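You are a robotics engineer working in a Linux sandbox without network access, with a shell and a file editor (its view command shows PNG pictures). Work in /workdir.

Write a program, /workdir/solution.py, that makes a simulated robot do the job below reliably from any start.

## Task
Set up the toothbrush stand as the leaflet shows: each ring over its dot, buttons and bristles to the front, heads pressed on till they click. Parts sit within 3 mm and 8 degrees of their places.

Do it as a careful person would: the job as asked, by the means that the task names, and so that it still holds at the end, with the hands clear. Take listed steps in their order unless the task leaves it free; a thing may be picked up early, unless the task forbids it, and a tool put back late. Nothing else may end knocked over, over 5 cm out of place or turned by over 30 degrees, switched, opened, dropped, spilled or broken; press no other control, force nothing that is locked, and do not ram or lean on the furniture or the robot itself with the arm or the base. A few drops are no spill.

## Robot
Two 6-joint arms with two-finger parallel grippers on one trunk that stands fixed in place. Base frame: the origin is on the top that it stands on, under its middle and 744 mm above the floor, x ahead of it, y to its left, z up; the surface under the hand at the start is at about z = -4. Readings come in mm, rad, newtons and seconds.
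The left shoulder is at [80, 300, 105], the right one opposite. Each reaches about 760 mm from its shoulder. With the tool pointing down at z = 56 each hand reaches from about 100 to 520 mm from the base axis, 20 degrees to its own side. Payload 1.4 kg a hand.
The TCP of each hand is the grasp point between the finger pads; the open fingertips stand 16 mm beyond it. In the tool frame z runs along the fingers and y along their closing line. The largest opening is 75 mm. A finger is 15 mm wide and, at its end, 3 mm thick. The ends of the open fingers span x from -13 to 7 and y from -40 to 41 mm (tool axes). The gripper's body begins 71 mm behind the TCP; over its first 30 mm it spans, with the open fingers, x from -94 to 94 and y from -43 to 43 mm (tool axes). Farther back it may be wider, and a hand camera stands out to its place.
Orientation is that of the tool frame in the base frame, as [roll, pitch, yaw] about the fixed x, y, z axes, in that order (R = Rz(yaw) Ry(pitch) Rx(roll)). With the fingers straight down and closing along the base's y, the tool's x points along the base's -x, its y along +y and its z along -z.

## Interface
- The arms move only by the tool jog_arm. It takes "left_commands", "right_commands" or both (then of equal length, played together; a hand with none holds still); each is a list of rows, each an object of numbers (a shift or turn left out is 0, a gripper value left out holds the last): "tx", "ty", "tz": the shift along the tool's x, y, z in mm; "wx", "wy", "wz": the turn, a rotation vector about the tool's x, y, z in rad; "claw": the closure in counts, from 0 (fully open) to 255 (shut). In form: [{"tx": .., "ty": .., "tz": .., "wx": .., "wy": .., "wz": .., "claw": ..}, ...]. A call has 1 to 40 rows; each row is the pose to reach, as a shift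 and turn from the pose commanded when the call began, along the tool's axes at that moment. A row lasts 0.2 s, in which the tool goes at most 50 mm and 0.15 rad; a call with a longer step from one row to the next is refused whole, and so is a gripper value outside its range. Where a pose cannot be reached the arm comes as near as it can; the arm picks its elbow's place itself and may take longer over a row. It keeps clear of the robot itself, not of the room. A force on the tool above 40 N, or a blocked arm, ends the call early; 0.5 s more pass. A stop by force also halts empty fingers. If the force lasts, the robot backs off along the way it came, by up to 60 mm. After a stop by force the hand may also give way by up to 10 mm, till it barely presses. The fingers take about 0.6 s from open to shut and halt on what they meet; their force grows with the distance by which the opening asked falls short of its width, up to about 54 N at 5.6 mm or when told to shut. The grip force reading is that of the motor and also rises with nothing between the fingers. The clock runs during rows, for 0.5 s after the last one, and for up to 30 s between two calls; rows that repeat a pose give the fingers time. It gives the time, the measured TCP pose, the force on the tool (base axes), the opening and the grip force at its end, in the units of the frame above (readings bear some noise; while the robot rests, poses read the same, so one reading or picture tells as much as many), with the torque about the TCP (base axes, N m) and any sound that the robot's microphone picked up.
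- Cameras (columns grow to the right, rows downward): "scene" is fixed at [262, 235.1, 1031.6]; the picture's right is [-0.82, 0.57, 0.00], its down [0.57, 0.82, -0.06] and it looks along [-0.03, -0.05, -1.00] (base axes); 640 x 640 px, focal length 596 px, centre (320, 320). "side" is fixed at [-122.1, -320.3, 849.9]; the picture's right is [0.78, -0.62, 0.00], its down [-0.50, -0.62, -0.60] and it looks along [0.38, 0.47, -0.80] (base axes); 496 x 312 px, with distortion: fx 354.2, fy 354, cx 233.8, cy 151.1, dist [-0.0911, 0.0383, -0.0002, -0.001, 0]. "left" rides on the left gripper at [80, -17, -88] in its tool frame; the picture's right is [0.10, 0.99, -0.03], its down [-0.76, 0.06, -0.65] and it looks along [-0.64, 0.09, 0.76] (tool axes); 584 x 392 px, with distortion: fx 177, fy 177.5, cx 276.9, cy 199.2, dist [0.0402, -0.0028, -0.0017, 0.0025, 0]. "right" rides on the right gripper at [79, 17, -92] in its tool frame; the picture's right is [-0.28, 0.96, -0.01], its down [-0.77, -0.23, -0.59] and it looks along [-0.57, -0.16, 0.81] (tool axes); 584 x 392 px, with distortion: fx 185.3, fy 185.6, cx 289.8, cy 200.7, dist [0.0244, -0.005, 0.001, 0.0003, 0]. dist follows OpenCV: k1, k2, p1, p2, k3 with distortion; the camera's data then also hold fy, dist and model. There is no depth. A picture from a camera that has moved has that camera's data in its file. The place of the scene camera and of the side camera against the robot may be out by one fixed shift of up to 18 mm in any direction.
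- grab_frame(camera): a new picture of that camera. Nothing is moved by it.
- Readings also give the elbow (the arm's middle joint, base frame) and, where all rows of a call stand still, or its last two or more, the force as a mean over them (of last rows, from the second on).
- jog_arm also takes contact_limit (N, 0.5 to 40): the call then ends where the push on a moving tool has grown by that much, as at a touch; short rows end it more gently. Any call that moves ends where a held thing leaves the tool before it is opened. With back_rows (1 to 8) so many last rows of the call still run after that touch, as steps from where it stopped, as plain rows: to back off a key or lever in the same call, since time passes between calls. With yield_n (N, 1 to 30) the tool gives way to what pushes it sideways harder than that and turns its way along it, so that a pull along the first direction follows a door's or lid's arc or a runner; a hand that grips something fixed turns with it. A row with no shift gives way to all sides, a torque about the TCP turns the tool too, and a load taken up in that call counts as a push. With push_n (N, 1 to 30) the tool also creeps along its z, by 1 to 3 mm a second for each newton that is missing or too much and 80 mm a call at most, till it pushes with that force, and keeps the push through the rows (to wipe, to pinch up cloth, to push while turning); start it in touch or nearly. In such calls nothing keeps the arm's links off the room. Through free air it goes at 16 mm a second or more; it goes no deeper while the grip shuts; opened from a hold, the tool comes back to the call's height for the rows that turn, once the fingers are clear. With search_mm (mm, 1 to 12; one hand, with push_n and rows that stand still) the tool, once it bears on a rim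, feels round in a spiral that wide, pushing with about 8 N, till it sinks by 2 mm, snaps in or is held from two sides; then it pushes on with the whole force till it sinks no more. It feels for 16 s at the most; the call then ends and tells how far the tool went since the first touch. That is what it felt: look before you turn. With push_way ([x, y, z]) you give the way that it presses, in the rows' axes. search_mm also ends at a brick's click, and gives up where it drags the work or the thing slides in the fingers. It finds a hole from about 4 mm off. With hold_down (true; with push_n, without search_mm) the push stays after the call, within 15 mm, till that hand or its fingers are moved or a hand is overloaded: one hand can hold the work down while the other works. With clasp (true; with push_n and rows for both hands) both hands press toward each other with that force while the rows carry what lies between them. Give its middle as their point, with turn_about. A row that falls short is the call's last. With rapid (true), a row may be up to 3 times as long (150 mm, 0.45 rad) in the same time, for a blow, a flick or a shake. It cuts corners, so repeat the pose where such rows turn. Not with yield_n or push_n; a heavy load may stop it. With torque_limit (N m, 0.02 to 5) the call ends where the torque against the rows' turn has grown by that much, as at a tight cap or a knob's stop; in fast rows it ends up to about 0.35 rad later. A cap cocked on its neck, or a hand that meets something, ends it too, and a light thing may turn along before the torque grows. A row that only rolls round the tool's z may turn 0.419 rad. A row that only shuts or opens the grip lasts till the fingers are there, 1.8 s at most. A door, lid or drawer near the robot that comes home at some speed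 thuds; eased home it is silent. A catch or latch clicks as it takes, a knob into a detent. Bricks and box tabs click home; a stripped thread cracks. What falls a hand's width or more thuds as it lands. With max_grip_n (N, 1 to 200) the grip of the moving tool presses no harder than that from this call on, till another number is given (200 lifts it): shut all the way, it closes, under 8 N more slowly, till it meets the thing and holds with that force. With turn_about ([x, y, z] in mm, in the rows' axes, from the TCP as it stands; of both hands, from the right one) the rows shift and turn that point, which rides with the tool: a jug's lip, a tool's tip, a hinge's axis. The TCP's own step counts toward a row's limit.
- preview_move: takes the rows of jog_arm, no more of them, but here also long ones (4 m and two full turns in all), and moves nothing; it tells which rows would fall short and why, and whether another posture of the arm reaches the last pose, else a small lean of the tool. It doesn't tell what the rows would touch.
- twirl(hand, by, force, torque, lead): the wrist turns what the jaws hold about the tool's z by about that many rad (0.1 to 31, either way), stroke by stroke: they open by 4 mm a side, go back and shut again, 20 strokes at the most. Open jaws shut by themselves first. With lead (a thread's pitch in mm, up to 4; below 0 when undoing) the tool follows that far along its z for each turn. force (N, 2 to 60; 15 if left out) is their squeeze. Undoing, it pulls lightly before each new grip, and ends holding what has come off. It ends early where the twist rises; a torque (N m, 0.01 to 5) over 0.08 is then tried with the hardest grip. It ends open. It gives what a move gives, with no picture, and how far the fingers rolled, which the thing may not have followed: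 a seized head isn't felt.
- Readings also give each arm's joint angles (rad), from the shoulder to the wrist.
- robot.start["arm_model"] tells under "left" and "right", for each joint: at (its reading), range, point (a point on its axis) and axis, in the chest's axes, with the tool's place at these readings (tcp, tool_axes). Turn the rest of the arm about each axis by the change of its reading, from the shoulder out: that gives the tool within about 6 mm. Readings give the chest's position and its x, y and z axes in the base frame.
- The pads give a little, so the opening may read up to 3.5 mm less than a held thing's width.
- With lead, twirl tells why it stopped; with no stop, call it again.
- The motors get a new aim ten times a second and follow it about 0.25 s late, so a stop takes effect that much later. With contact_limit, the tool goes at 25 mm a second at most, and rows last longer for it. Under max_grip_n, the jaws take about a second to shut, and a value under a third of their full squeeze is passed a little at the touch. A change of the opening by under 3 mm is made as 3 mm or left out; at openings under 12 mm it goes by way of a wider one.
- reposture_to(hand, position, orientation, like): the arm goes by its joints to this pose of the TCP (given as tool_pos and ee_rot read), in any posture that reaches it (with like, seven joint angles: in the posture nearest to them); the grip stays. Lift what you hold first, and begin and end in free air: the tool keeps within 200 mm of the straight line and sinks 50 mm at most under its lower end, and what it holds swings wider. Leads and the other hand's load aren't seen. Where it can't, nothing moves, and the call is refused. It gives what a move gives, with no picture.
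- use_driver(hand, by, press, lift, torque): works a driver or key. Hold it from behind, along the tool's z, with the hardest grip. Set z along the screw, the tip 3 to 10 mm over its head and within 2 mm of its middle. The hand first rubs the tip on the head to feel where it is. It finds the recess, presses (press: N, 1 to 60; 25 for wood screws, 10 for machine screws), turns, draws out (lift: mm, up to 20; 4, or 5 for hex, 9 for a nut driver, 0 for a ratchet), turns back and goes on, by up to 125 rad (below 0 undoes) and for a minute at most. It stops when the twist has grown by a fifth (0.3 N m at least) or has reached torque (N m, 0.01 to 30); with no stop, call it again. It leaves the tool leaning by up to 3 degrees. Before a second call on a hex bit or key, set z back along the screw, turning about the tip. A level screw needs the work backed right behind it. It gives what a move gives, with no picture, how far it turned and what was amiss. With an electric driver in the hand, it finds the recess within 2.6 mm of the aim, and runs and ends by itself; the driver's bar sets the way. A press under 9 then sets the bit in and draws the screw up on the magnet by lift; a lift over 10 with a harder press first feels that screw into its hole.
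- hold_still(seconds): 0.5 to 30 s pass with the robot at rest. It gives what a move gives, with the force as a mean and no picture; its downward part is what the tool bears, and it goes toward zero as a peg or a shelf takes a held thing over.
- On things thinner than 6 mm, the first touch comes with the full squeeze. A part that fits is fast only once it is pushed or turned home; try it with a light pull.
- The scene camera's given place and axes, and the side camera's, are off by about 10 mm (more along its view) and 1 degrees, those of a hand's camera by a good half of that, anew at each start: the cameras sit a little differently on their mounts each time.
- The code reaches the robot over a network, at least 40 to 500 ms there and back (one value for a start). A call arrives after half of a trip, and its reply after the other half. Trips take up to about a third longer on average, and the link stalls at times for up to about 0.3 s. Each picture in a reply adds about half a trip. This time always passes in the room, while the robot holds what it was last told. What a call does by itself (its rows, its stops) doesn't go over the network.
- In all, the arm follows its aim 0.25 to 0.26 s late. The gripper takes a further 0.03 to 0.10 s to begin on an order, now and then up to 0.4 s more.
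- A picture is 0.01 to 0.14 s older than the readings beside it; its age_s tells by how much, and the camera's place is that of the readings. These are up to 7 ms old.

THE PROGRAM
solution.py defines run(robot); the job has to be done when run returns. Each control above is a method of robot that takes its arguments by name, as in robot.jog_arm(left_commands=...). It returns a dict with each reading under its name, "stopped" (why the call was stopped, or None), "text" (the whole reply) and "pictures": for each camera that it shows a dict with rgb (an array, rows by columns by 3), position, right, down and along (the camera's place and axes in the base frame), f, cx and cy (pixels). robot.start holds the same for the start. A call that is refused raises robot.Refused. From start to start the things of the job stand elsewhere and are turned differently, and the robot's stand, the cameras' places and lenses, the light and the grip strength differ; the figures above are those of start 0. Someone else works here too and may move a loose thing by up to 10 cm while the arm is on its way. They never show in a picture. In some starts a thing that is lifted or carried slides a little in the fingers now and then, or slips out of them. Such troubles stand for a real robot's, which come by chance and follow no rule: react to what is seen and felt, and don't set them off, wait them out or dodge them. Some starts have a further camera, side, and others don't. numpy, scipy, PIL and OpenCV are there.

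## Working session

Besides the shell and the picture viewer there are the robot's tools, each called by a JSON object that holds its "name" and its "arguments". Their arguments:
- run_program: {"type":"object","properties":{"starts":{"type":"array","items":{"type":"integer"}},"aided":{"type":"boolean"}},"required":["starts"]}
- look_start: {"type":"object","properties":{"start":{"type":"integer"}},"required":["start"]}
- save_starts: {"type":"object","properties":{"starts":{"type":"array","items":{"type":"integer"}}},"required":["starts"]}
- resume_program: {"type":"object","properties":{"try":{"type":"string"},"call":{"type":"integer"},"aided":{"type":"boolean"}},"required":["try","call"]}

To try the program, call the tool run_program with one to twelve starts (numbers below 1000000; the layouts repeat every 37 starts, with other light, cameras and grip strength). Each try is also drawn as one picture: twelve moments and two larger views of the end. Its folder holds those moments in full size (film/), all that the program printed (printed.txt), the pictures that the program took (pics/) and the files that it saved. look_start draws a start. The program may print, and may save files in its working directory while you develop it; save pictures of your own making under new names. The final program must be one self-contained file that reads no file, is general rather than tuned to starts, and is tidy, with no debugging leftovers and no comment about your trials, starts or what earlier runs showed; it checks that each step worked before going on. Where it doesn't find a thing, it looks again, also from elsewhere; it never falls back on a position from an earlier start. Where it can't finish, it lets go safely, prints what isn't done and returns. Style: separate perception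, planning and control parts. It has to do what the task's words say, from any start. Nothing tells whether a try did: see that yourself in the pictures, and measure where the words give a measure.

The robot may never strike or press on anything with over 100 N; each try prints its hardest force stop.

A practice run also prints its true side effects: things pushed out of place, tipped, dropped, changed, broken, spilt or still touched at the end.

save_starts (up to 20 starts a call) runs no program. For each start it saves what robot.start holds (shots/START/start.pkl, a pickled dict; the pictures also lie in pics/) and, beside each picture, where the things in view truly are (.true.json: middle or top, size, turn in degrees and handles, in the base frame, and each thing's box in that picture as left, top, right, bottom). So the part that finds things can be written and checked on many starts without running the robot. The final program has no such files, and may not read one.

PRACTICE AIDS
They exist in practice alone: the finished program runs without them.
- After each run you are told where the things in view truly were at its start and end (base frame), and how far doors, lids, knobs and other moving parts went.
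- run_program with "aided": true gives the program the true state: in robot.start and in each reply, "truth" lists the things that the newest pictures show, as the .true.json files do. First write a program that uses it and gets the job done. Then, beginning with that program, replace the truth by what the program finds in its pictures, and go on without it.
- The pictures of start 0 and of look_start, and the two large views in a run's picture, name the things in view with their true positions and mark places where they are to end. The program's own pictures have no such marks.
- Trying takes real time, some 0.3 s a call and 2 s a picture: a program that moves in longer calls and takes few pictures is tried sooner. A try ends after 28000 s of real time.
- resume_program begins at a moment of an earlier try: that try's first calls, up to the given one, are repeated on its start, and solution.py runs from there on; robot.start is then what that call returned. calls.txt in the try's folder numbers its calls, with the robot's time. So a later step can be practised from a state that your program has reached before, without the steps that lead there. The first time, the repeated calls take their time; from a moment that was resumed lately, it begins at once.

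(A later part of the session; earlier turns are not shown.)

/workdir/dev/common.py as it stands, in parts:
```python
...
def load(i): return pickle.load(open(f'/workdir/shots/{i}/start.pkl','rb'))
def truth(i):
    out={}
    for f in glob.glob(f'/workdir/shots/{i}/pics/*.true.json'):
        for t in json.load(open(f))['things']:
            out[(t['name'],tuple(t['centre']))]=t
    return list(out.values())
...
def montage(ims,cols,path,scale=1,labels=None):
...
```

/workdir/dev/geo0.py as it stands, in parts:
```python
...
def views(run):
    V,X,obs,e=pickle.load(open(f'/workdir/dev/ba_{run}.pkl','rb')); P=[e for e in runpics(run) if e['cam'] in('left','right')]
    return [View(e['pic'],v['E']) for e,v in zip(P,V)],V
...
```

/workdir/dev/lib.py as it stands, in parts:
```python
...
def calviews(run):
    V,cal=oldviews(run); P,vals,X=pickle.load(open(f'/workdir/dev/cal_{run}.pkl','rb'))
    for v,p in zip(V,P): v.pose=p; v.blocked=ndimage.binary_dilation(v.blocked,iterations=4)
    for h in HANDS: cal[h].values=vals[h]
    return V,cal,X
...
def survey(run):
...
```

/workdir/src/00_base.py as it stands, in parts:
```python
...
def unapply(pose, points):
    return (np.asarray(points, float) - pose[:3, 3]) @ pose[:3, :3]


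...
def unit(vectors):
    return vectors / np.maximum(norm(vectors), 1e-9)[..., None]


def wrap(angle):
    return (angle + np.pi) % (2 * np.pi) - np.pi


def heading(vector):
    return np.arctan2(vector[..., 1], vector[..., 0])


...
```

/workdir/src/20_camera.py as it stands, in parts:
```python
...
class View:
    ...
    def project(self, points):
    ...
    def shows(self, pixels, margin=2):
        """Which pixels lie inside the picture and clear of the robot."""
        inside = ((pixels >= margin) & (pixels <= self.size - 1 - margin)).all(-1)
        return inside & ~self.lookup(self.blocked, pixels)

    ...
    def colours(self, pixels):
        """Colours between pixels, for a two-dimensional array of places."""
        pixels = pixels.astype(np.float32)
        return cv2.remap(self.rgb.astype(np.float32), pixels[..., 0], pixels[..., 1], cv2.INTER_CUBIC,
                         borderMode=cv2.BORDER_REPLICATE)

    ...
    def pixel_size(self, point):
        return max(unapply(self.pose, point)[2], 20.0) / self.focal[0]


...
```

```bash
cd /workdir && cat src/50_arm.py dev/lib.py dev/common.py dev/collect.py
```

```text
# ======================================================================================
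# Control: one arm
# ======================================================================================

class Arm:
    """Moves one soft arm. Tool poses that go in and out are true ones, not those of the motors."""

    ROWS_PER_CALL = 40
    STIFFNESS = np.array([100.0, 100.0, 100.0, 10.0, 10.0, 10.0])

    def __init__(self, robot, hand):
        self.robot, self.hand = robot, hand
        self.kinematics = Kinematics(robot.start, hand)
        self.reading = robot.start
        self.command = self.joints
        picture = robot.start["pictures"].get(hand) or self.picture()
        self.calibration = ArmCalibration(self.kinematics, invert(self.read_pose) @ View(hand, picture).pose)
        self.drag = 1e-3 * np.array([[6, 8, 11, 11, 7, 7], [-6, -10, -10, -15, -7, -7]])
        self.heard = []

    @property
    def read_pose(self):
        rotation = Rotation.from_euler("xyz", self.reading[self.hand + "_ee_rot"]).as_matrix()
        return make_pose(rotation, self.reading[self.hand + "_tool_pos"])

    @property
    def joints(self):
        return self.kinematics.solve(self.read_pose)

    @property
    def posture(self):
        return Posture(self.joints, self.command - self.joints)

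    @property
    def true_joints(self):
        return self.calibration.true_joints(self.posture)

    @property
    def tool(self):
        return self.calibration.tool_at(self.true_joints)

    @property
    def opening(self):
        return self.reading[self.hand + "_gripper_width"]

    @property
    def force(self):
        return np.array(self.reading.get(self.hand + "_mean force", self.reading[self.hand + "_wrist_force"]))

    def picture(self):
        return self.robot.grab_frame(camera=self.hand)["pictures"][self.hand]

    def look(self):
        view = View(self.hand, self.picture())
        joints = self.kinematics.solve(view.pose @ invert(self.calibration.stated_mount))
        view.posture = Posture(joints, self.command - joints)
        view.tool = self.calibration.tool_at(self.calibration.true_joints(view.posture))
        view.pose = view.tool @ self.calibration.mount
        view.opening = self.opening
        view.blocked = ndimage.binary_dilation(view.rgb.mean(2) < 0)
        view.blocked[200:] = True
        return view

    def note(self, reply):
        self.reading = reply
        if reply.get("stopped"):
            debug("STOPPED", reply["stopped"])
            self.command = self.joints

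    def rest(self, seconds=0.5):
        self.note(self.robot.hold_still(seconds=seconds))

    def anchor(self):
        """Makes the commanded pose known again, by asking for the present pose outright."""
        pose = self.read_pose
        reply = self.robot.reposture_to(hand=self.hand, position=pose[:3, 3].tolist(),
                                        orientation=self.reading[self.hand + "_ee_rot"],
                                        like=self.reading[self.hand + "_joint angles"])
        self.command = self.kinematics.solve(pose)
        self.note(reply)

    def play(self, commands, opening=None, **options):
        """Sends motor postures, one a row. Returns whether they all ran."""
        for first in range(0, len(commands), self.ROWS_PER_CALL):
            batch = np.array(commands[first:first + self.ROWS_PER_CALL])
            steps = invert(self.kinematics.pose(self.command)) @ self.kinematics.pose(batch)
            rows = [dict(zip(("tx", "ty", "tz", "wx", "wy", "wz"), row))
                    for row in np.hstack([steps[:, :3, 3], rot_log(steps[:, :3, :3])]).tolist()]
            if opening is not None:
                for row in rows:
                    row["claw"] = float(np.clip((76 - opening) / 0.3, 0, 255))
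            self.command = batch[-1]
            self.note(self.robot.jog_arm(**{self.hand + "_commands": rows}, **options))
            if self.reading.get("stopped"):
                return False
        return True

    def rows_between(self, first, last, stride):
        """Postures from one to another, so spaced that the tool goes one stride in each row."""
        poses = self.kinematics.pose(np.linspace(first, last, 9))
        steps = invert(poses[:-1]) @ poses[1:]
        length = 8 * np.maximum(norm(steps[:, :3, 3]), 330 * norm(rot_log(steps[:, :3, :3]))).max()
        return list(np.linspace(first, last, int(length / stride) + 2)[1:])

    def command_for(self, target, motion):
        """The motor command that brings the true joints to a target against their friction."""
        share = np.clip(0.5 + motion / 0.003, 0, 1)
        pull = share * self.drag[0] + (1 - share) * self.drag[1]
        return 2 * target - self.calibration.true_joints(Posture(target, pull)) + pull

    def follow(self, waypoints, stride=35.0, dwell=3):
        """Moves through true joint postures, and learns the joints' friction from where it ends."""
        here, command, rows = self.true_joints, self.command, []
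        for target in waypoints:
            motion, here = target - here, target
            rows += self.rows_between(command, self.command_for(target, motion), stride)
            command = rows[-1]
        if not self.play(rows + [command] * dwell):
            raise Trouble(f"the {self.hand} arm was stopped: {self.reading['stopped']}")
        pull = self.command - self.joints
        for side, moved in enumerate((motion > 0.004, motion < -0.004)):
            sound = moved & (abs(pull - self.drag[side]) < 0.02) & (dwell >= 3)
            self.drag[side] += 0.4 * sound * (pull - self.drag[side])

    def settle(self, tool, point=(0, 0, 0), tolerance=0.7, tries=5):
        """Nudges the tool until a point that rides with it is where the tool pose asks."""
        for _ in range(tries):
            miss = norm(apply(self.tool, point) - apply(tool, point))
            debug("   settle", apply(self.tool, point) - apply(tool, point), (self.true_joints - self.calibration.joints_for(tool)) * 1e3)
            if miss < tolerance and norm(rot_log(self.tool[:3, :3].T @ tool[:3, :3])) < 0.012:
                return
            self.follow([self.calibration.joints_for(tool)])

    def glide(self, tool, stride=12.0, dwell=3):
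        """Moves the tool along a straight line."""
        here = self.tool
        length = max(norm(tool[:3, 3] - here[:3, 3]), 150 * norm(rot_log(here[:3, :3].T @ tool[:3, :3])))
        waypoints = self.calibration.joints_for(blend(here, tool, np.linspace(0, 1, int(length / 12) + 2)[1:]))
        if self.kinematics.slack(waypoints).min() < 0:
            raise Trouble(f"a straight move is out of the {self.hand} arm's reach")
        self.follow(waypoints, stride, dwell)

    def set_opening(self, opening, **options):
        self.play([self.command] * 3, opening, **options)
"dev: loads all src parts into one namespace"
import glob,sys,os
sys.path.insert(0,'/workdir/dev')
from common import *
np.set_printoptions(precision=2,suppress=True,linewidth=170)
def debug(*a,**k): print(*a)
for _f in sorted(glob.glob('/workdir/src/*.py')): exec(compile(open(_f).read(),_f,'exec'))
def rd(r,h): return make_pose(Rotation.from_euler('xyz',r[h+'_ee_rot']).as_matrix(),r[h+'_tool_pos'])
def oldviews(run):
    s=load(int(run.split('start')[1])); cal={}
    for h in HANDS: cal[h]=ArmCalibration(Kinematics(s,h),invert(rd(s,h))@View(h,s['pictures'][h]).pose)
    V=[]
    for e in runpics(run):
        if e['cam'] not in HANDS: continue
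        v=View(e['cam'],e['pic']); k=cal[v.name].kinematics; q=k.solve(v.pose@invert(cal[v.name].stated_mount))
        v.posture=Posture(q,k.solve(e['cmd'])-q); v.width=e['state'][v.name+'_gripper_width']; V.append(v)
    for h in HANDS:
        m=np.percentile([v.rgb.mean(2) for v in V if v.name==h],60,axis=0)<85
        for v in V:
            if v.name==h: v.blocked=m
    return V,cal
from scipy.optimize import least_squares
def calviews(run):
    V,cal=oldviews(run); P,vals,X=pickle.load(open(f'/workdir/dev/cal_{run}.pkl','rb'))
    for v,p in zip(V,P): v.pose=p; v.blocked=ndimage.binary_dilation(v.blocked,iterations=4)
    for h in HANDS: cal[h].values=vals[h]
    return V,cal,X
def dimfit(model,x0,views,reaches=(6,4,3,2,1.5,1.5,1.2),sig=None):
    "model(dict,view)->points,tangents,visible"
    names=list(x0); x=np.array([x0[n] for n in names],float); xs=x.copy(); sg=np.array([(sig or {}).get(n,30) for n in names])
    for reach in reaches:
        ob=[]
        for v in views:
            p,t,vis=model(dict(zip(names,x)),v); e,a,w=find_edges(v,p,t,reach); ob.append((v,e,a,np.sqrt(w*vis)))
        f=lambda x:np.concatenate([(((v.project(model(dict(zip(names,x)),v)[0])-e)*a).sum(1)*w)[w>0] for v,e,a,w in ob]+[np.repeat((x-xs)/sg/10,100)])
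        r=least_squares(f,x,loss='cauchy',f_scale=reach/4,max_nfev=10); x=r.x
    print('med',np.median(abs(r.fun[:-100*len(x)])),len(r.fun)-100*len(x),{n:round(float(a),2) for n,a in zip(names,x)})
    return dict(zip(names,x))
def overlay(v,pts,size=500,pad=8,extra=()):
    u=v.project(pts); ok=((u>0)&(u<v.size)).all(1); u0=u[ok] if ok.any() else np.array([[0,0],v.size])
    c=(u0.min(0)+u0.max(0))/2; h=(u0.max(0)-u0.min(0)).max()/2+pad; s=size/(2*h)*(-1 if v.name in HANDS else 1)
    M=np.array([[s,0,size/2-s*c[0]],[0,s,size/2-s*c[1]]]); im=cv2.warpAffine(v.rgb,M,(size,size),flags=cv2.INTER_CUBIC)
    for uu,col in [(u,(0,255,0))]+[(v.project(e),(255,0,0)) for e in extra]:
        for p in uu*s+M[:,2]: cv2.circle(im,(int(p[0]*8),int(p[1]*8)),7,col,-1,cv2.LINE_AA,3)
    return im
def sideview(v,base,w,z0,z1,res=0.25,grid=10,axis=UP):
    base=np.array(base,float); t=unit(np.cross(base-v.eye,axis)); x,z=np.meshgrid(np.arange(-w,w,res),np.arange(z1,z0,-res))
    im=np.clip(v.colours(v.project(base+x[...,None]*t+z[...,None]*axis)),0,255).astype(np.uint8)
    for zz in np.arange(np.ceil(z0/grid)*grid,z1,grid):
        r=min(int(round((z1-zz)/res)),len(im)-1); im[r,::4]=(0,255,0); cv2.putText(im,str(int(zz)),(0,r),0,0.35,(0,255,0),1)
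    for xx in np.arange(np.ceil(-w/grid)*grid,w,grid): im[::4,int(round((xx+w)/res))]=(0,255,0)
    return im
def tool_rot(az,pitch,roll=0.): return rot_z(az)@rot_y(np.pi-pitch)@rot_z(roll)
def tpose(A,p,pitch,daz=0,roll=0,az=None):
    p=np.array(p,float); return make_pose(tool_rot(heading(p-A.kinematics.base)+daz if az is None else az,pitch,roll),p)
def jgo(A,T,**k):
    q=A.calibration.joints_for(T); assert A.kinematics.slack(q)>0.02,(q,T[:3,3]); A.follow([q],**k)
def devarms(robot,run):
    vals=pickle.load(open(f'/workdir/dev/cal_{run}.pkl','rb'))[1]; AA=[Arm(robot,h) for h in HANDS]
    for A in AA:
        A.calibration.values=vals[A.hand]; p=A.tool[:3,3]
        jgo(A,tpose(A,p+[-5,0,60],0.3),dwell=0); jgo(A,tpose(A,p+[-40,0,140],0.6)); A.anchor()
    return AA
def tr(A,name,near):
    c=[t for t in A.reading['truth'] if t['name'].endswith(name)]
    t=min(c,key=lambda t:norm(np.array(t['centre'])-near)); return t
def trs(A,name,near):
    try: t=tr(A,name,near); return f"{name} {t['centre']} yaw {t['yaw']} tilt {t['tilt']} z {t['foot_top_z']}"
    except Exception: return name+' ?'
def extra(A): return {k:v for k,v in A.reading.items() if not k.startswith(('left_','right_','chest','left joints','right joints')) and k not in('text','t','truth','pictures','stopped')}
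class Wrap:
    def __init__(s,robot,start): s._r=robot; s.start=start
    def __getattr__(s,k): return getattr(s._r,k)
def resumearms(robot,run):
    vals=pickle.load(open(f'/workdir/dev/cal_{run}.pkl','rb'))[1]; W=Wrap(robot,load(int(run.split('start')[1]))); AA=[Arm(W,h) for h in HANDS]
    for A in AA: A.calibration.values=vals[A.hand]; A.rest(); A.anchor()
    return AA
def drawhulls(im,v,pieces,col,s=2):
    for hull,P in pieces:
        p=apply(P,hull.rim); p=p[unapply(v.pose,p)[:,2]>8]
        if len(p)>2: cv2.polylines(im,[cv2.convexHull(((v.project(p)+.5)*s).astype(np.int32))],True,col,1)
def loadsurvey(run):
    s,out=pickle.load(open(f'/workdir/runs/{run}/survey.pkl','rb')); cal={};sh={};V=[];F=[];tru={}
    for h in HANDS: cal[h]=ArmCalibration(Kinematics(s,h),invert(rd(s,h))@View(h,s['pictures'][h]).pose); sh[h]=ArmShape(cal[h].kinematics,cal[h].stated_mount)
    for e in out:
        v=View(e['name'],e['pic']); v.truth=e['truth']
        if v.name not in HANDS: F.append(v); continue
        c=cal[v.name]; o=HANDS[1-HANDS.index(v.name)]; q=c.kinematics.solve(v.pose@invert(c.stated_mount)); v.posture=Posture(q,e['command']-q); v.opening=e['opening']; v.other=e['other']
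        pcs=sh[v.name].whole(q,c.kinematics.pose(q),e['opening']); qo=e['other'][0]
        v.blocked=ndimage.binary_dilation(v.outline_mask([apply(P,h.rim) for h,P in pcs[:8]+pcs[10:]+sh[o].whole(qo,cal[o].kinematics.pose(qo),e['other'][2])]),iterations=12); V.append(v)
    return s,V,F,cal,sh
SURV=['011_start3','011_start13']+[f'012_start{i}' for i in (1,2,4,5,9,12,19,20,21,23,24,30)]
def survey(run):
    s,V,F,cal,sh=loadsurvey(run); f=f'/workdir/dev/cache/{run}.pkl'
    if not os.path.exists(f):
        X=calibrate_arms(V,cal); pickle.dump(([v.pose for v in V],{h:cal[h].values for h in HANDS},X),open(f,'wb'))
    P,vals,X=pickle.load(open(f,'rb'))
    for h in HANDS: cal[h].values=vals[h]
    for v,p in zip(V,P):
        v.pose=p; c=cal[v.name]; o=HANDS[1-HANDS.index(v.name)]; v.tool=p@invert(c.mount); pcs=sh[v.name].whole(c.true_joints(v.posture),v.tool,v.opening); qo=cal[o].true_joints(Posture(v.other[0],np.zeros(6)))
        v.blocked=ndimage.binary_dilation(v.outline_mask([apply(P,h.rim) for h,P in pcs[:8]+pcs[10:]+sh[o].whole(qo,cal[o].tool_at(qo),v.other[2])]),iterations=2)
    T={}
    for v in V+F:
        for t in v.truth: T[(t['name'],round(t['centre'][0]/8),round(t['centre'][1]/8))]=t
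    return s,V,F,cal,X,list(T.values())
import json,pickle,glob,os,numpy as np
def starts(): return sorted(int(os.path.basename(p)) for p in glob.glob('/workdir/shots/*') if os.path.exists(p+'/start.pkl'))
def load(i): return pickle.load(open(f'/workdir/shots/{i}/start.pkl','rb'))
def truth(i):
    out={}
    for f in glob.glob(f'/workdir/shots/{i}/pics/*.true.json'):
        for t in json.load(open(f))['things']:
            out[(t['name'],tuple(t['centre']))]=t
    return list(out.values())
import cv2
from PIL import Image
def montage(ims,cols,path,scale=1,labels=None):
    ims=[np.ascontiguousarray(i) for i in ims]
    if scale!=1: ims=[cv2.resize(i,None,fx=scale,fy=scale,interpolation=cv2.INTER_CUBIC if scale>1 else cv2.INTER_AREA) for i in ims]
    h=max(i.shape[0] for i in ims); w=max(i.shape[1] for i in ims); rows=-(-len(ims)//cols)
    W=np.zeros((rows*h,cols*w,3),np.uint8)
    for k,i in enumerate(ims):
        W[(k//cols)*h:(k//cols)*h+i.shape[0],(k%cols)*w:(k%cols)*w+i.shape[1]]=i
        if labels is not None: cv2.putText(W,str(labels[k]),((k%cols)*w+3,(k//cols)*h+14),0,0.5,(0,255,0),1)
    Image.fromarray(W).save('/workdir/pics/'+path)
def runpics(run): return [e for e in pickle.load(open(f'/workdir/runs/{run}/log.pkl','rb')) if e['kind']=='pic']
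import sys; sys.path.insert(0,'/workdir/dev')
import lib; from lib import *
lib.debug=lambda *a:None
TOUR=[(0,-.1,1.4,1.3,0,0),(-.4,-.5,1.7,1.4,0,0),(-1,-.2,1.6,1.3,-.4,.6),(-.9,-.3,1.9,1.3,-1,1.7),(-.4,-.2,1.7,1.3,-.6,1.3),(-.2,-.4,1.7,1.3,-.3,.9),(0,-.1,1.45,1.3,.6,1.1),(.2,-.7,1.9,1.3,.9,.1),
(-.9,0,1.35,1.2,0,0),(-.6,.2,1.2,1.3,.3,-.8),(-.2,-.1,1.7,1.4,.9,-.8),(0,-.5,1.95,1.3,.7,-1.5),(.2,-.2,1.8,1.3,.8,-1.8),(.2,-.3,1.7,1.3,.3,-.9)]
OUT=[(1.1,-.6,2.05,1.3,1,-1.7),(.7,-.1,1.6,1.3,.5,-.8),(1.5,-.1,1.7,1.3,.7,-1.3),(1.2,-.4,1.7,1.3,.2,-1)]
PARK=(0,-.6,1.7,1.3,0,0)
def run(robot):
    AA=[Arm(robot,h) for h in HANDS]; out=[]
    M={'left':np.ones(6),'right':np.array([-1,1,1,1,-1,-1])}
    for A in AA:
        p=A.tool[:3,3]; az=heading(p-A.kinematics.base); A.glide(make_pose(rot_z(az)@rot_y(-.55)@rot_z(-az)@A.tool[:3,:3],[p[0],p[1],255]),stride=20); A.anchor(); A.set_opening(14)
    AA[1].follow([PARK*M['right']])
    def tour(A,B,qs):
        for q in qs:
            A.follow([q*M[A.hand]],stride=45); r=robot.grab_frame(camera=A.hand)
            out.append(dict(name=A.hand,pic=r['pictures'][A.hand],command=A.command,opening=A.opening,other=(B.joints,B.command,B.opening),truth=r.get('truth'),force=A.force,read=A.joints))
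        A.follow([PARK*M[A.hand]],stride=45)
    for A,B in (AA,AA[::-1]): tour(A,B,TOUR)
    H=np.mean([t['centre'] for o in out for t in o['truth'] if t['name'].endswith('handle')],0)
    if H[1]>300: tour(*AA,OUT)
    else: tour(*AA[::-1],OUT if H[1]<230 else OUT[:2])
    for n in ('scene','side'):
        if n in robot.start['pictures']:
            r=robot.grab_frame(camera=n); out.append(dict(name=n,pic=r['pictures'][n],truth=r.get('truth')))
    pickle.dump((dict(robot.start),out),open('survey.pkl','wb'))
```

View /workdir/start0/pics/000_scene.png

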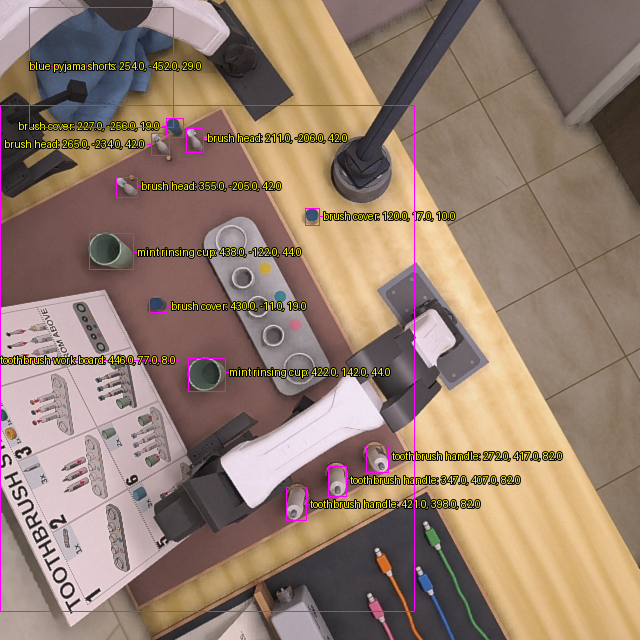

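```bash
cd /workdir && cat > dev/t21.py <<'E'
from lib import *
s,V,F,cal,X,T=survey('012_start20')
montage([v.rgb[::-1,::-1] for v in V[::2]],4,'a.png',0.8,list(range(0,32,2)))
for t in T: print({k:t[k] for k in t if k not in('box',)})
print(s.keys())
E
cd dev && python t21.py
```

```text
{'name': 'toothbrush handle', 'centre': [227.0, 32.0, 82.0], 'size': [27.0, 27.0, 154.0], 'yaw': -155.0, 'tilt': 0, 'foot_top_z': [6.0, 159.0]}
{'name': 'pink ring', 'centre': [252.0, -61.0, 10.0], 'size': [22.0, 20.0, 9.0], 'yaw': 40.0, 'tilt': 0, 'foot_top_z': [6.0, 15.0]}
{'name': 'brush cover', 'centre': [230.0, -582.0, 20.0], 'size': [24.0, 24.0, 28.0], 'yaw': 26.0, 'tilt': 0, 'foot_top_z': [6.0, 34.0]}
{'name': 'toothbrush handle', 'centre': [302.0, 38.0, 82.0], 'size': [27.0, 27.0, 154.0], 'yaw': -69.0, 'tilt': 0, 'foot_top_z': [6.0, 159.0]}
{'name': 'teal ring', 'centre': [285.0, -45.0, 10.0], 'size': [22.0, 20.0, 9.0], 'yaw': 96.0, 'tilt': 0, 'foot_top_z': [6.0, 15.0]}
{'name': 'brush cover', 'centre': [240.0, -461.0, 20.0], 'size': [24.0, 24.0, 28.0], 'yaw': -40.0, 'tilt': 0, 'foot_top_z': [6.0, 34.0]}
{'name': 'toothbrush handle', 'centre': [377.0, 44.0, 82.0], 'size': [27.0, 27.0, 154.0], 'yaw': 129.0, 'tilt': 0, 'foot_top_z': [6.0, 159.0]}
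{'name': 'yellow ring', 'centre': [389.0, -36.0, 10.0], 'size': [22.0, 20.0, 9.0], 'yaw': 174.0, 'tilt': 0, 'foot_top_z': [6.0, 15.0]}
{'name': 'brush cover', 'centre': [420.0, -353.0, 20.0], 'size': [24.0, 24.0, 28.0], 'yaw': -157.0, 'tilt': 0, 'foot_top_z': [6.0, 34.0]}
{'name': 'mint rinsing cup', 'centre': [427.0, -204.0, 45.0], 'size': [54.0, 54.0, 78.0], 'yaw': 6.0, 'tilt': 0, 'foot_top_z': [6.0, 84.0]}
{'name': 'mint rinsing cup', 'centre': [492.0, -466.0, 45.0], 'size': [54.0, 54.0, 78.0], 'yaw': 90.0, 'tilt': 0, 'foot_top_z': [6.0, 84.0]}
{'name': 'brush head', 'centre': [250.0, -595.0, 42.0], 'size': [16.0, 17.0, 74.0], 'yaw': -85.0, 'tilt': 0, 'foot_top_z': [6.0, 79.0]}
{'name': 'brush head', 'centre': [323.0, -581.0, 42.0], 'size': [16.0, 17.0, 74.0], 'yaw': -122.0, 'tilt': 0, 'foot_top_z': [6.0, 79.0]}
{'name': 'brush head', 'centre': [427.0, -569.0, 42.0], 'size': [16.0, 17.0, 74.0], 'yaw': -96.0, 'tilt': 0, 'foot_top_z': [6.0, 79.0]}
{'name': 'inlet block', 'centre': [450.0, 252.0, 45.0], 'size': [161.0, 60.0, 78.0], 'yaw': -85.0, 'tilt': 0, 'foot_top_z': [6.0, 84.0]}
{'name': 'pink coupling', 'centre': [330.0, 265.0, 14.0], 'size': [16.0, 16.0, 41.0], 'yaw': -95.0, 'tilt': 90, 'foot_top_z': [6.0, 22.0]}
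{'name': 'green coupling', 'centre': [194.0, 194.0, 14.0], 'size': [16.0, 16.0, 41.0], 'yaw': -95.0, 'tilt': 90, 'foot_top_z': [6.0, 22.0]}
{'name': 'blue coupling', 'centre': [236.0, 257.0, 14.0], 'size': [16.0, 16.0, 41.0], 'yaw': -95.0, 'tilt': 90, 'foot_top_z': [6.0, 22.0]}
{'name': 'orange coupling', 'centre': [288.0, 201.0, 14.0], 'size': [16.0, 16.0, 41.0], 'yaw': -95.0, 'tilt': 90, 'foot_top_z': [6.0, 22.0]}
{'name': 'toothbrush stand', 'centre': [297.0, -277.0, 26.0], 'size': [323.0, 100.0, 40.0], 'yaw': -85.0, 'tilt': 0, 'foot_top_z': [6.0, 45.0]}
dict_keys(['stopped', 'text', 't', 'left_tool_pos', 'left_ee_rot', 'left_wrist_force', 'left_ft_torque', 'left_gripper_width', 'left_gripper_force', 'left_joint angles', 'left_elbow', 'right_tool_pos', 'right_ee_rot', 'right_wrist_force', 'right_ft_torque', 'right_gripper_width', 'right_gripper_force', 'right_joint angles', 'right_elbow', 'chest position', 'chest axes', 'truth', 'pictures', 'arm_model'])
```

View /workdir/pics/a.png

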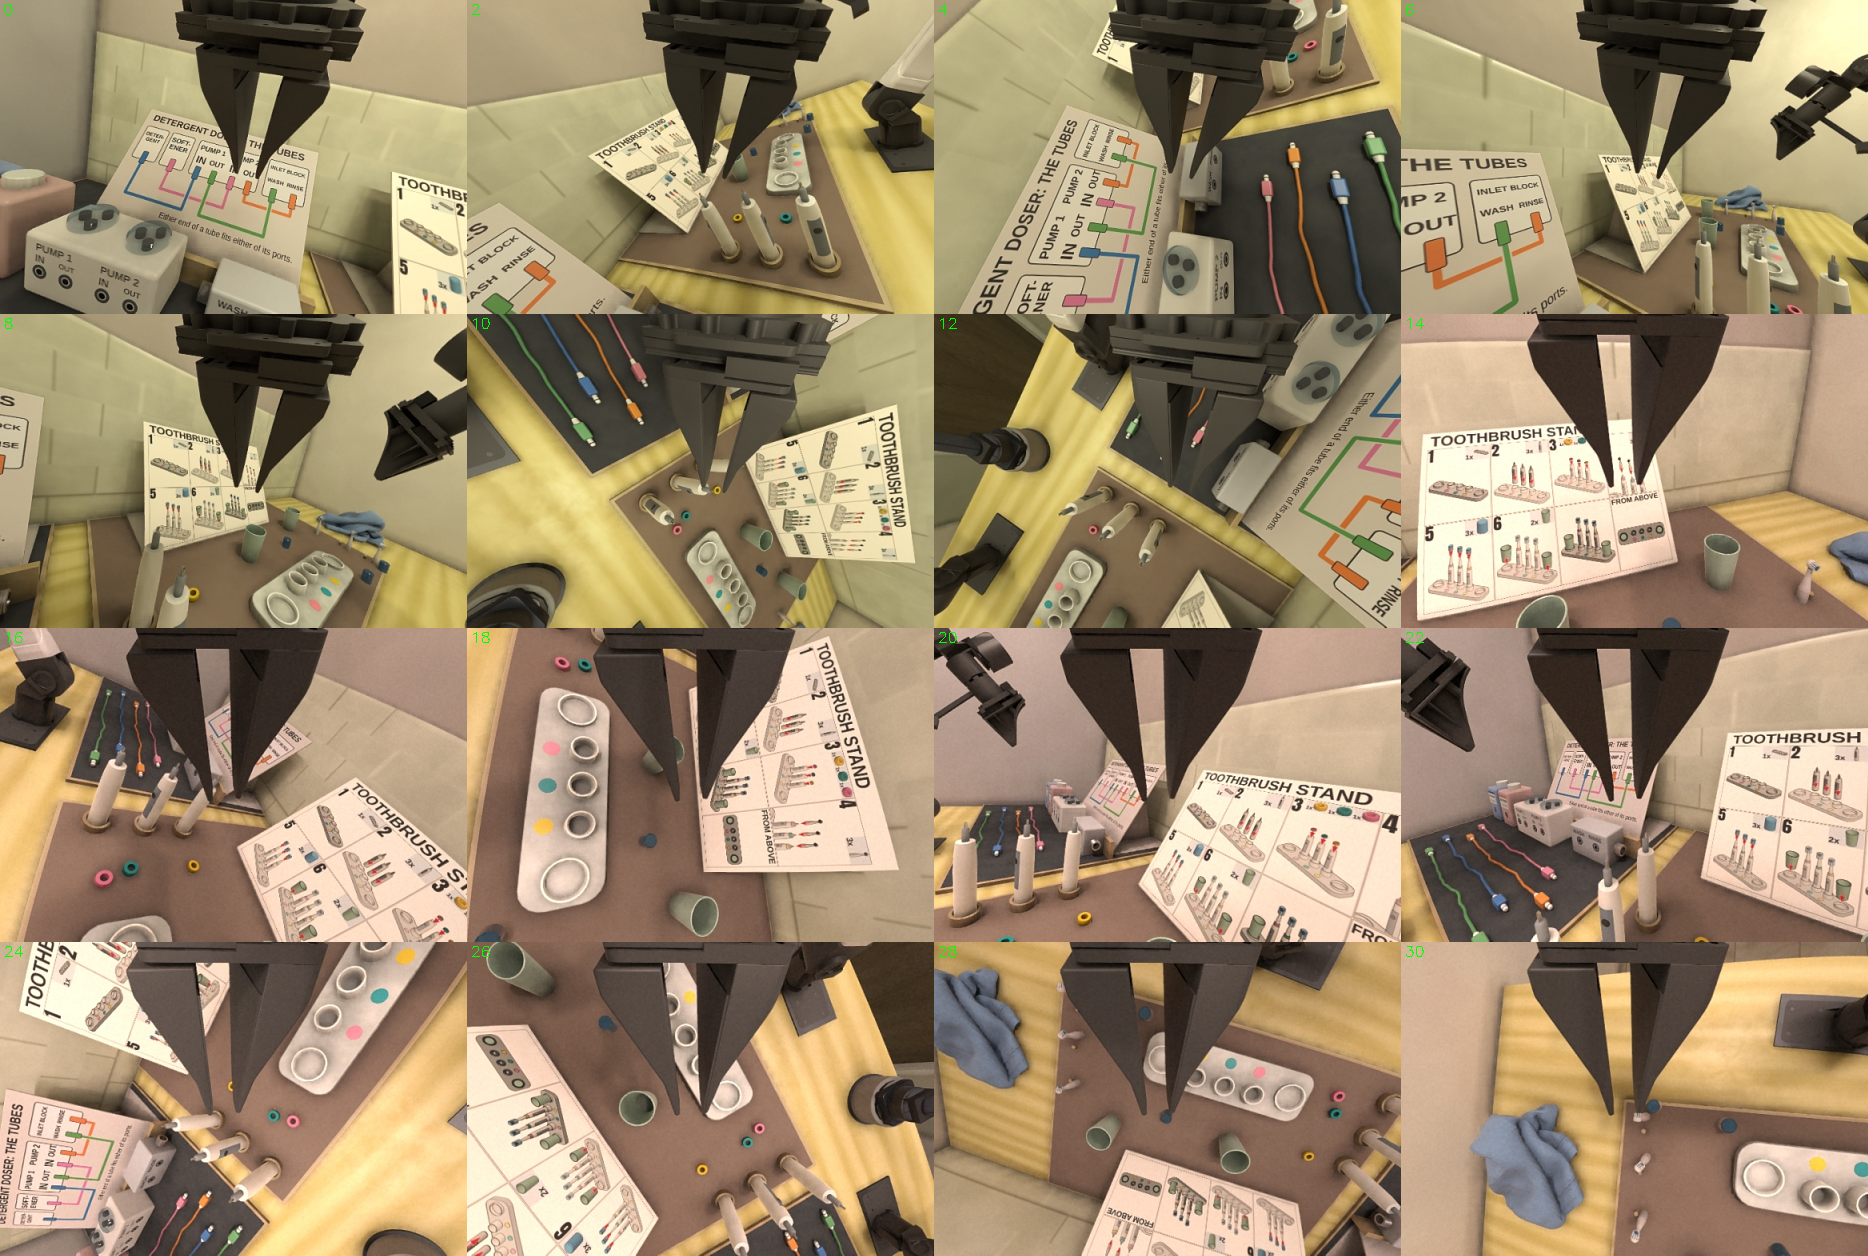

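```bash
cd /workdir/dev && cat t6.py t8.py; cat > t22.py <<'E'
from lib import *
for r in ('006','008','010'):
    V=pickle.load(open(f'/workdir/runs/{r}_start0/views.pkl','rb')); print(r,type(V),len(V),type(V[0]) if isinstance(V,list) else list(V))
for t in truth(0): print(t['name'],t['centre'],t['yaw'],t['size'])
E
python t22.py
```

```text
from lib import *
s=load(0); k=Kinematics(s,'right'); print(k.lengths,k.tip,k.bend,k.limits,k.base)
for z in (175,190,215,240,270):
  for r in (150,200,250,300,350,400,450,500,550):
    ps=np.arange(-0.2,1.6,0.05); T=make_pose(tool_rot(0*ps,ps),[k.base[0]+r,k.base[1],z]); q=k.solve(T); ok=k.slack(q)>0.03
    if ok.any():
        i=np.argmax(ok); P,ax,_=k.frames(q[i]); print(z,r,'pitch %.2f..%.2f'%(ps[ok].min(),ps[ok].max()),'levers',(np.cross(ax,T[i,:3,3]-P)@UP).round(), q[i])
from lib import *
ims=[]
S=starts()[:30]
for i in S:
    s=load(i); v=View('scene',s['pictures']['scene']); c=np.mean([t['centre'] for t in truth(i) if t['name'].endswith(('handle','head','cup'))],0)
    y,x=np.meshgrid(np.arange(560,-560,-2.8),np.arange(650,-100,-2.8))
    ims.append(np.clip(v.colours(v.project(np.stack([x,y+c[1],0*x+10],-1))),0,255).astype(np.uint8))
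montage(ims,5,'b.png',labels=S)
006 <class 'list'> 12 <class 'lib.View'>
008 <class 'list'> 52 <class 'lib.View'>
010 <class 'list'> 6 <class 'lib.View'>
toothbrush handle [272.0, 417.0, 82.0] -67.0 [27.0, 27.0, 154.0]
pink ring [331.0, 289.0, 10.0] 130.0 [22.0, 21.0, 9.0]
brush cover [227.0, -256.0, 19.0] -1.0 [24.0, 24.0, 28.0]
toothbrush handle [347.0, 407.0, 82.0] 136.0 [27.0, 27.0, 154.0]
teal ring [409.0, 319.0, 10.0] 122.0 [22.0, 21.0, 9.0]
brush cover [120.0, 17.0, 10.0] 54.0 [24.0, 24.0, 28.0]
toothbrush handle [421.0, 398.0, 82.0] -140.0 [27.0, 27.0, 154.0]
yellow ring [255.0, 346.0, 10.0] 53.0 [22.0, 21.0, 9.0]
brush cover [430.0, -11.0, 19.0] -177.0 [24.0, 24.0, 28.0]
mint rinsing cup [422.0, 142.0, 44.0] -120.0 [54.0, 54.0, 78.0]
mint rinsing cup [438.0, -122.0, 44.0] -122.0 [54.0, 54.0, 78.0]
brush head [211.0, -206.0, 42.0] -93.0 [16.0, 17.0, 74.0]
brush head [265.0, -234.0, 42.0] -170.0 [16.0, 17.0, 74.0]
brush head [355.0, -205.0, 42.0] -164.0 [16.0, 17.0, 74.0]Traceback (most recent call last):
  File "/workdir/dev/t22.py", line 4, in <module>
    for t in truth(0): print(t['name'],t['centre'],t['yaw'],t['size'])
                                                   ~^^^^^^^
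KeyError: 'yaw'
```

```bash
cd /workdir/dev && cat > t22.py <<'E'
from lib import *
V=pickle.load(open(f'/workdir/runs/008_start0/views.pkl','rb'))+pickle.load(open(f'/workdir/runs/010_start0/views.pkl','rb'))
montage([v.rgb[::-1,::-1][40:330,130:460] for v in V[::2]],8,'a.png',0.7,list(range(0,60,2)))
E
python t22.py
```

```text
(no output)
```

View /workdir/pics/a.png

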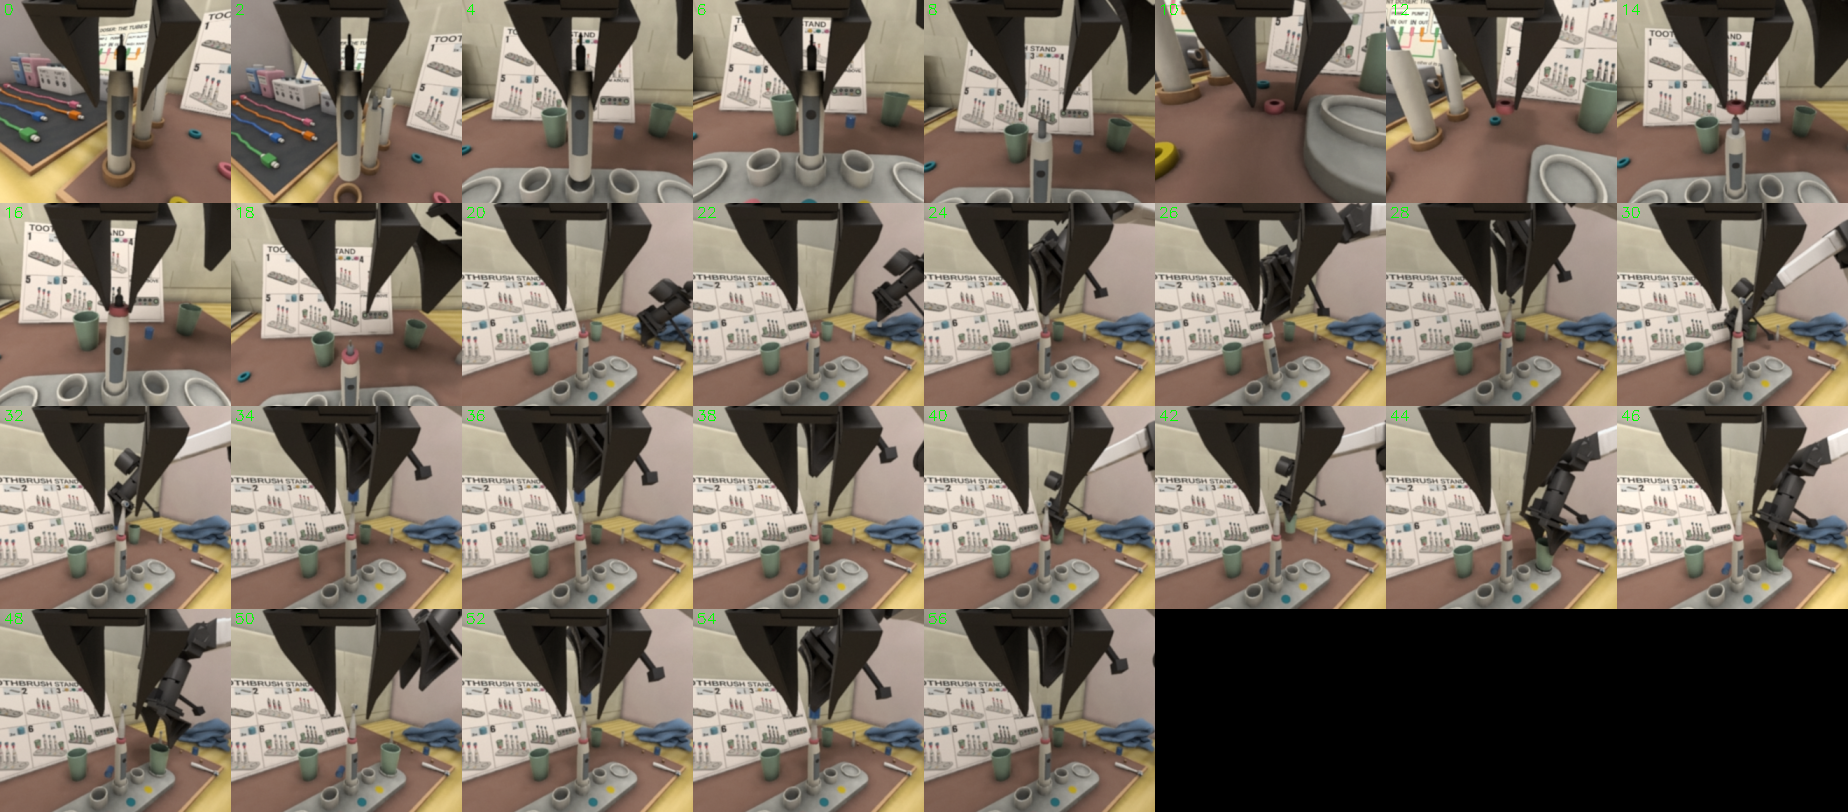

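```bash
cd /workdir/dev && cat > t22.py <<'E'
from lib import *
V=pickle.load(open(f'/workdir/runs/008_start0/views.pkl','rb'))+pickle.load(open(f'/workdir/runs/010_start0/views.pkl','rb'))
montage([V[i].rgb[::-1,::-1][60:330,200:390] for i in (19,21,23,25,27,29,31,33,35,41,43,45,47,49,53,55,57)],6,'a.png',1.6,[19,21,23,25,27,29,31,33,35,41,43,45,47,49,53,55,57])
W,cal,X=calviews('005_start0'); W+=pickle.load(open(f'/workdir/runs/006_start0/views.pkl','rb'))
c=[]
for t in truth(0):
    if t['name']=='brush head':
        p=np.array(t['centre'])+[0,0,30]
        for v in W:
            if v.shows(v.project(p),10) and unapply(v.pose,p)[2]>0: c.append((v.pixel_size(p),v,p,t['yaw']))
c.sort(key=lambda a:a[0]); ims=[];L=[]
for ps,v,p,yaw in c[:16]:
    d=unit(p-v.eye); t=unit(np.cross(d,UP)); u=np.cross(t,d); x,z=np.meshgrid(np.arange(-20,20,.18),np.arange(15,-60,-.18))
    ims.append(np.clip(v.colours(v.project(p+x[...,None]*t+z[...,None]*u)),0,255).astype(np.uint8)); L.append('%.2f el%d az%d'%(ps,np.degrees(np.arcsin(-d[2])),np.degrees(wrap(heading(-d)-np.radians(yaw-90)))))
montage(ims,8,'b.png',1,L)
E
python t22.py
```

```text
(no output)
```

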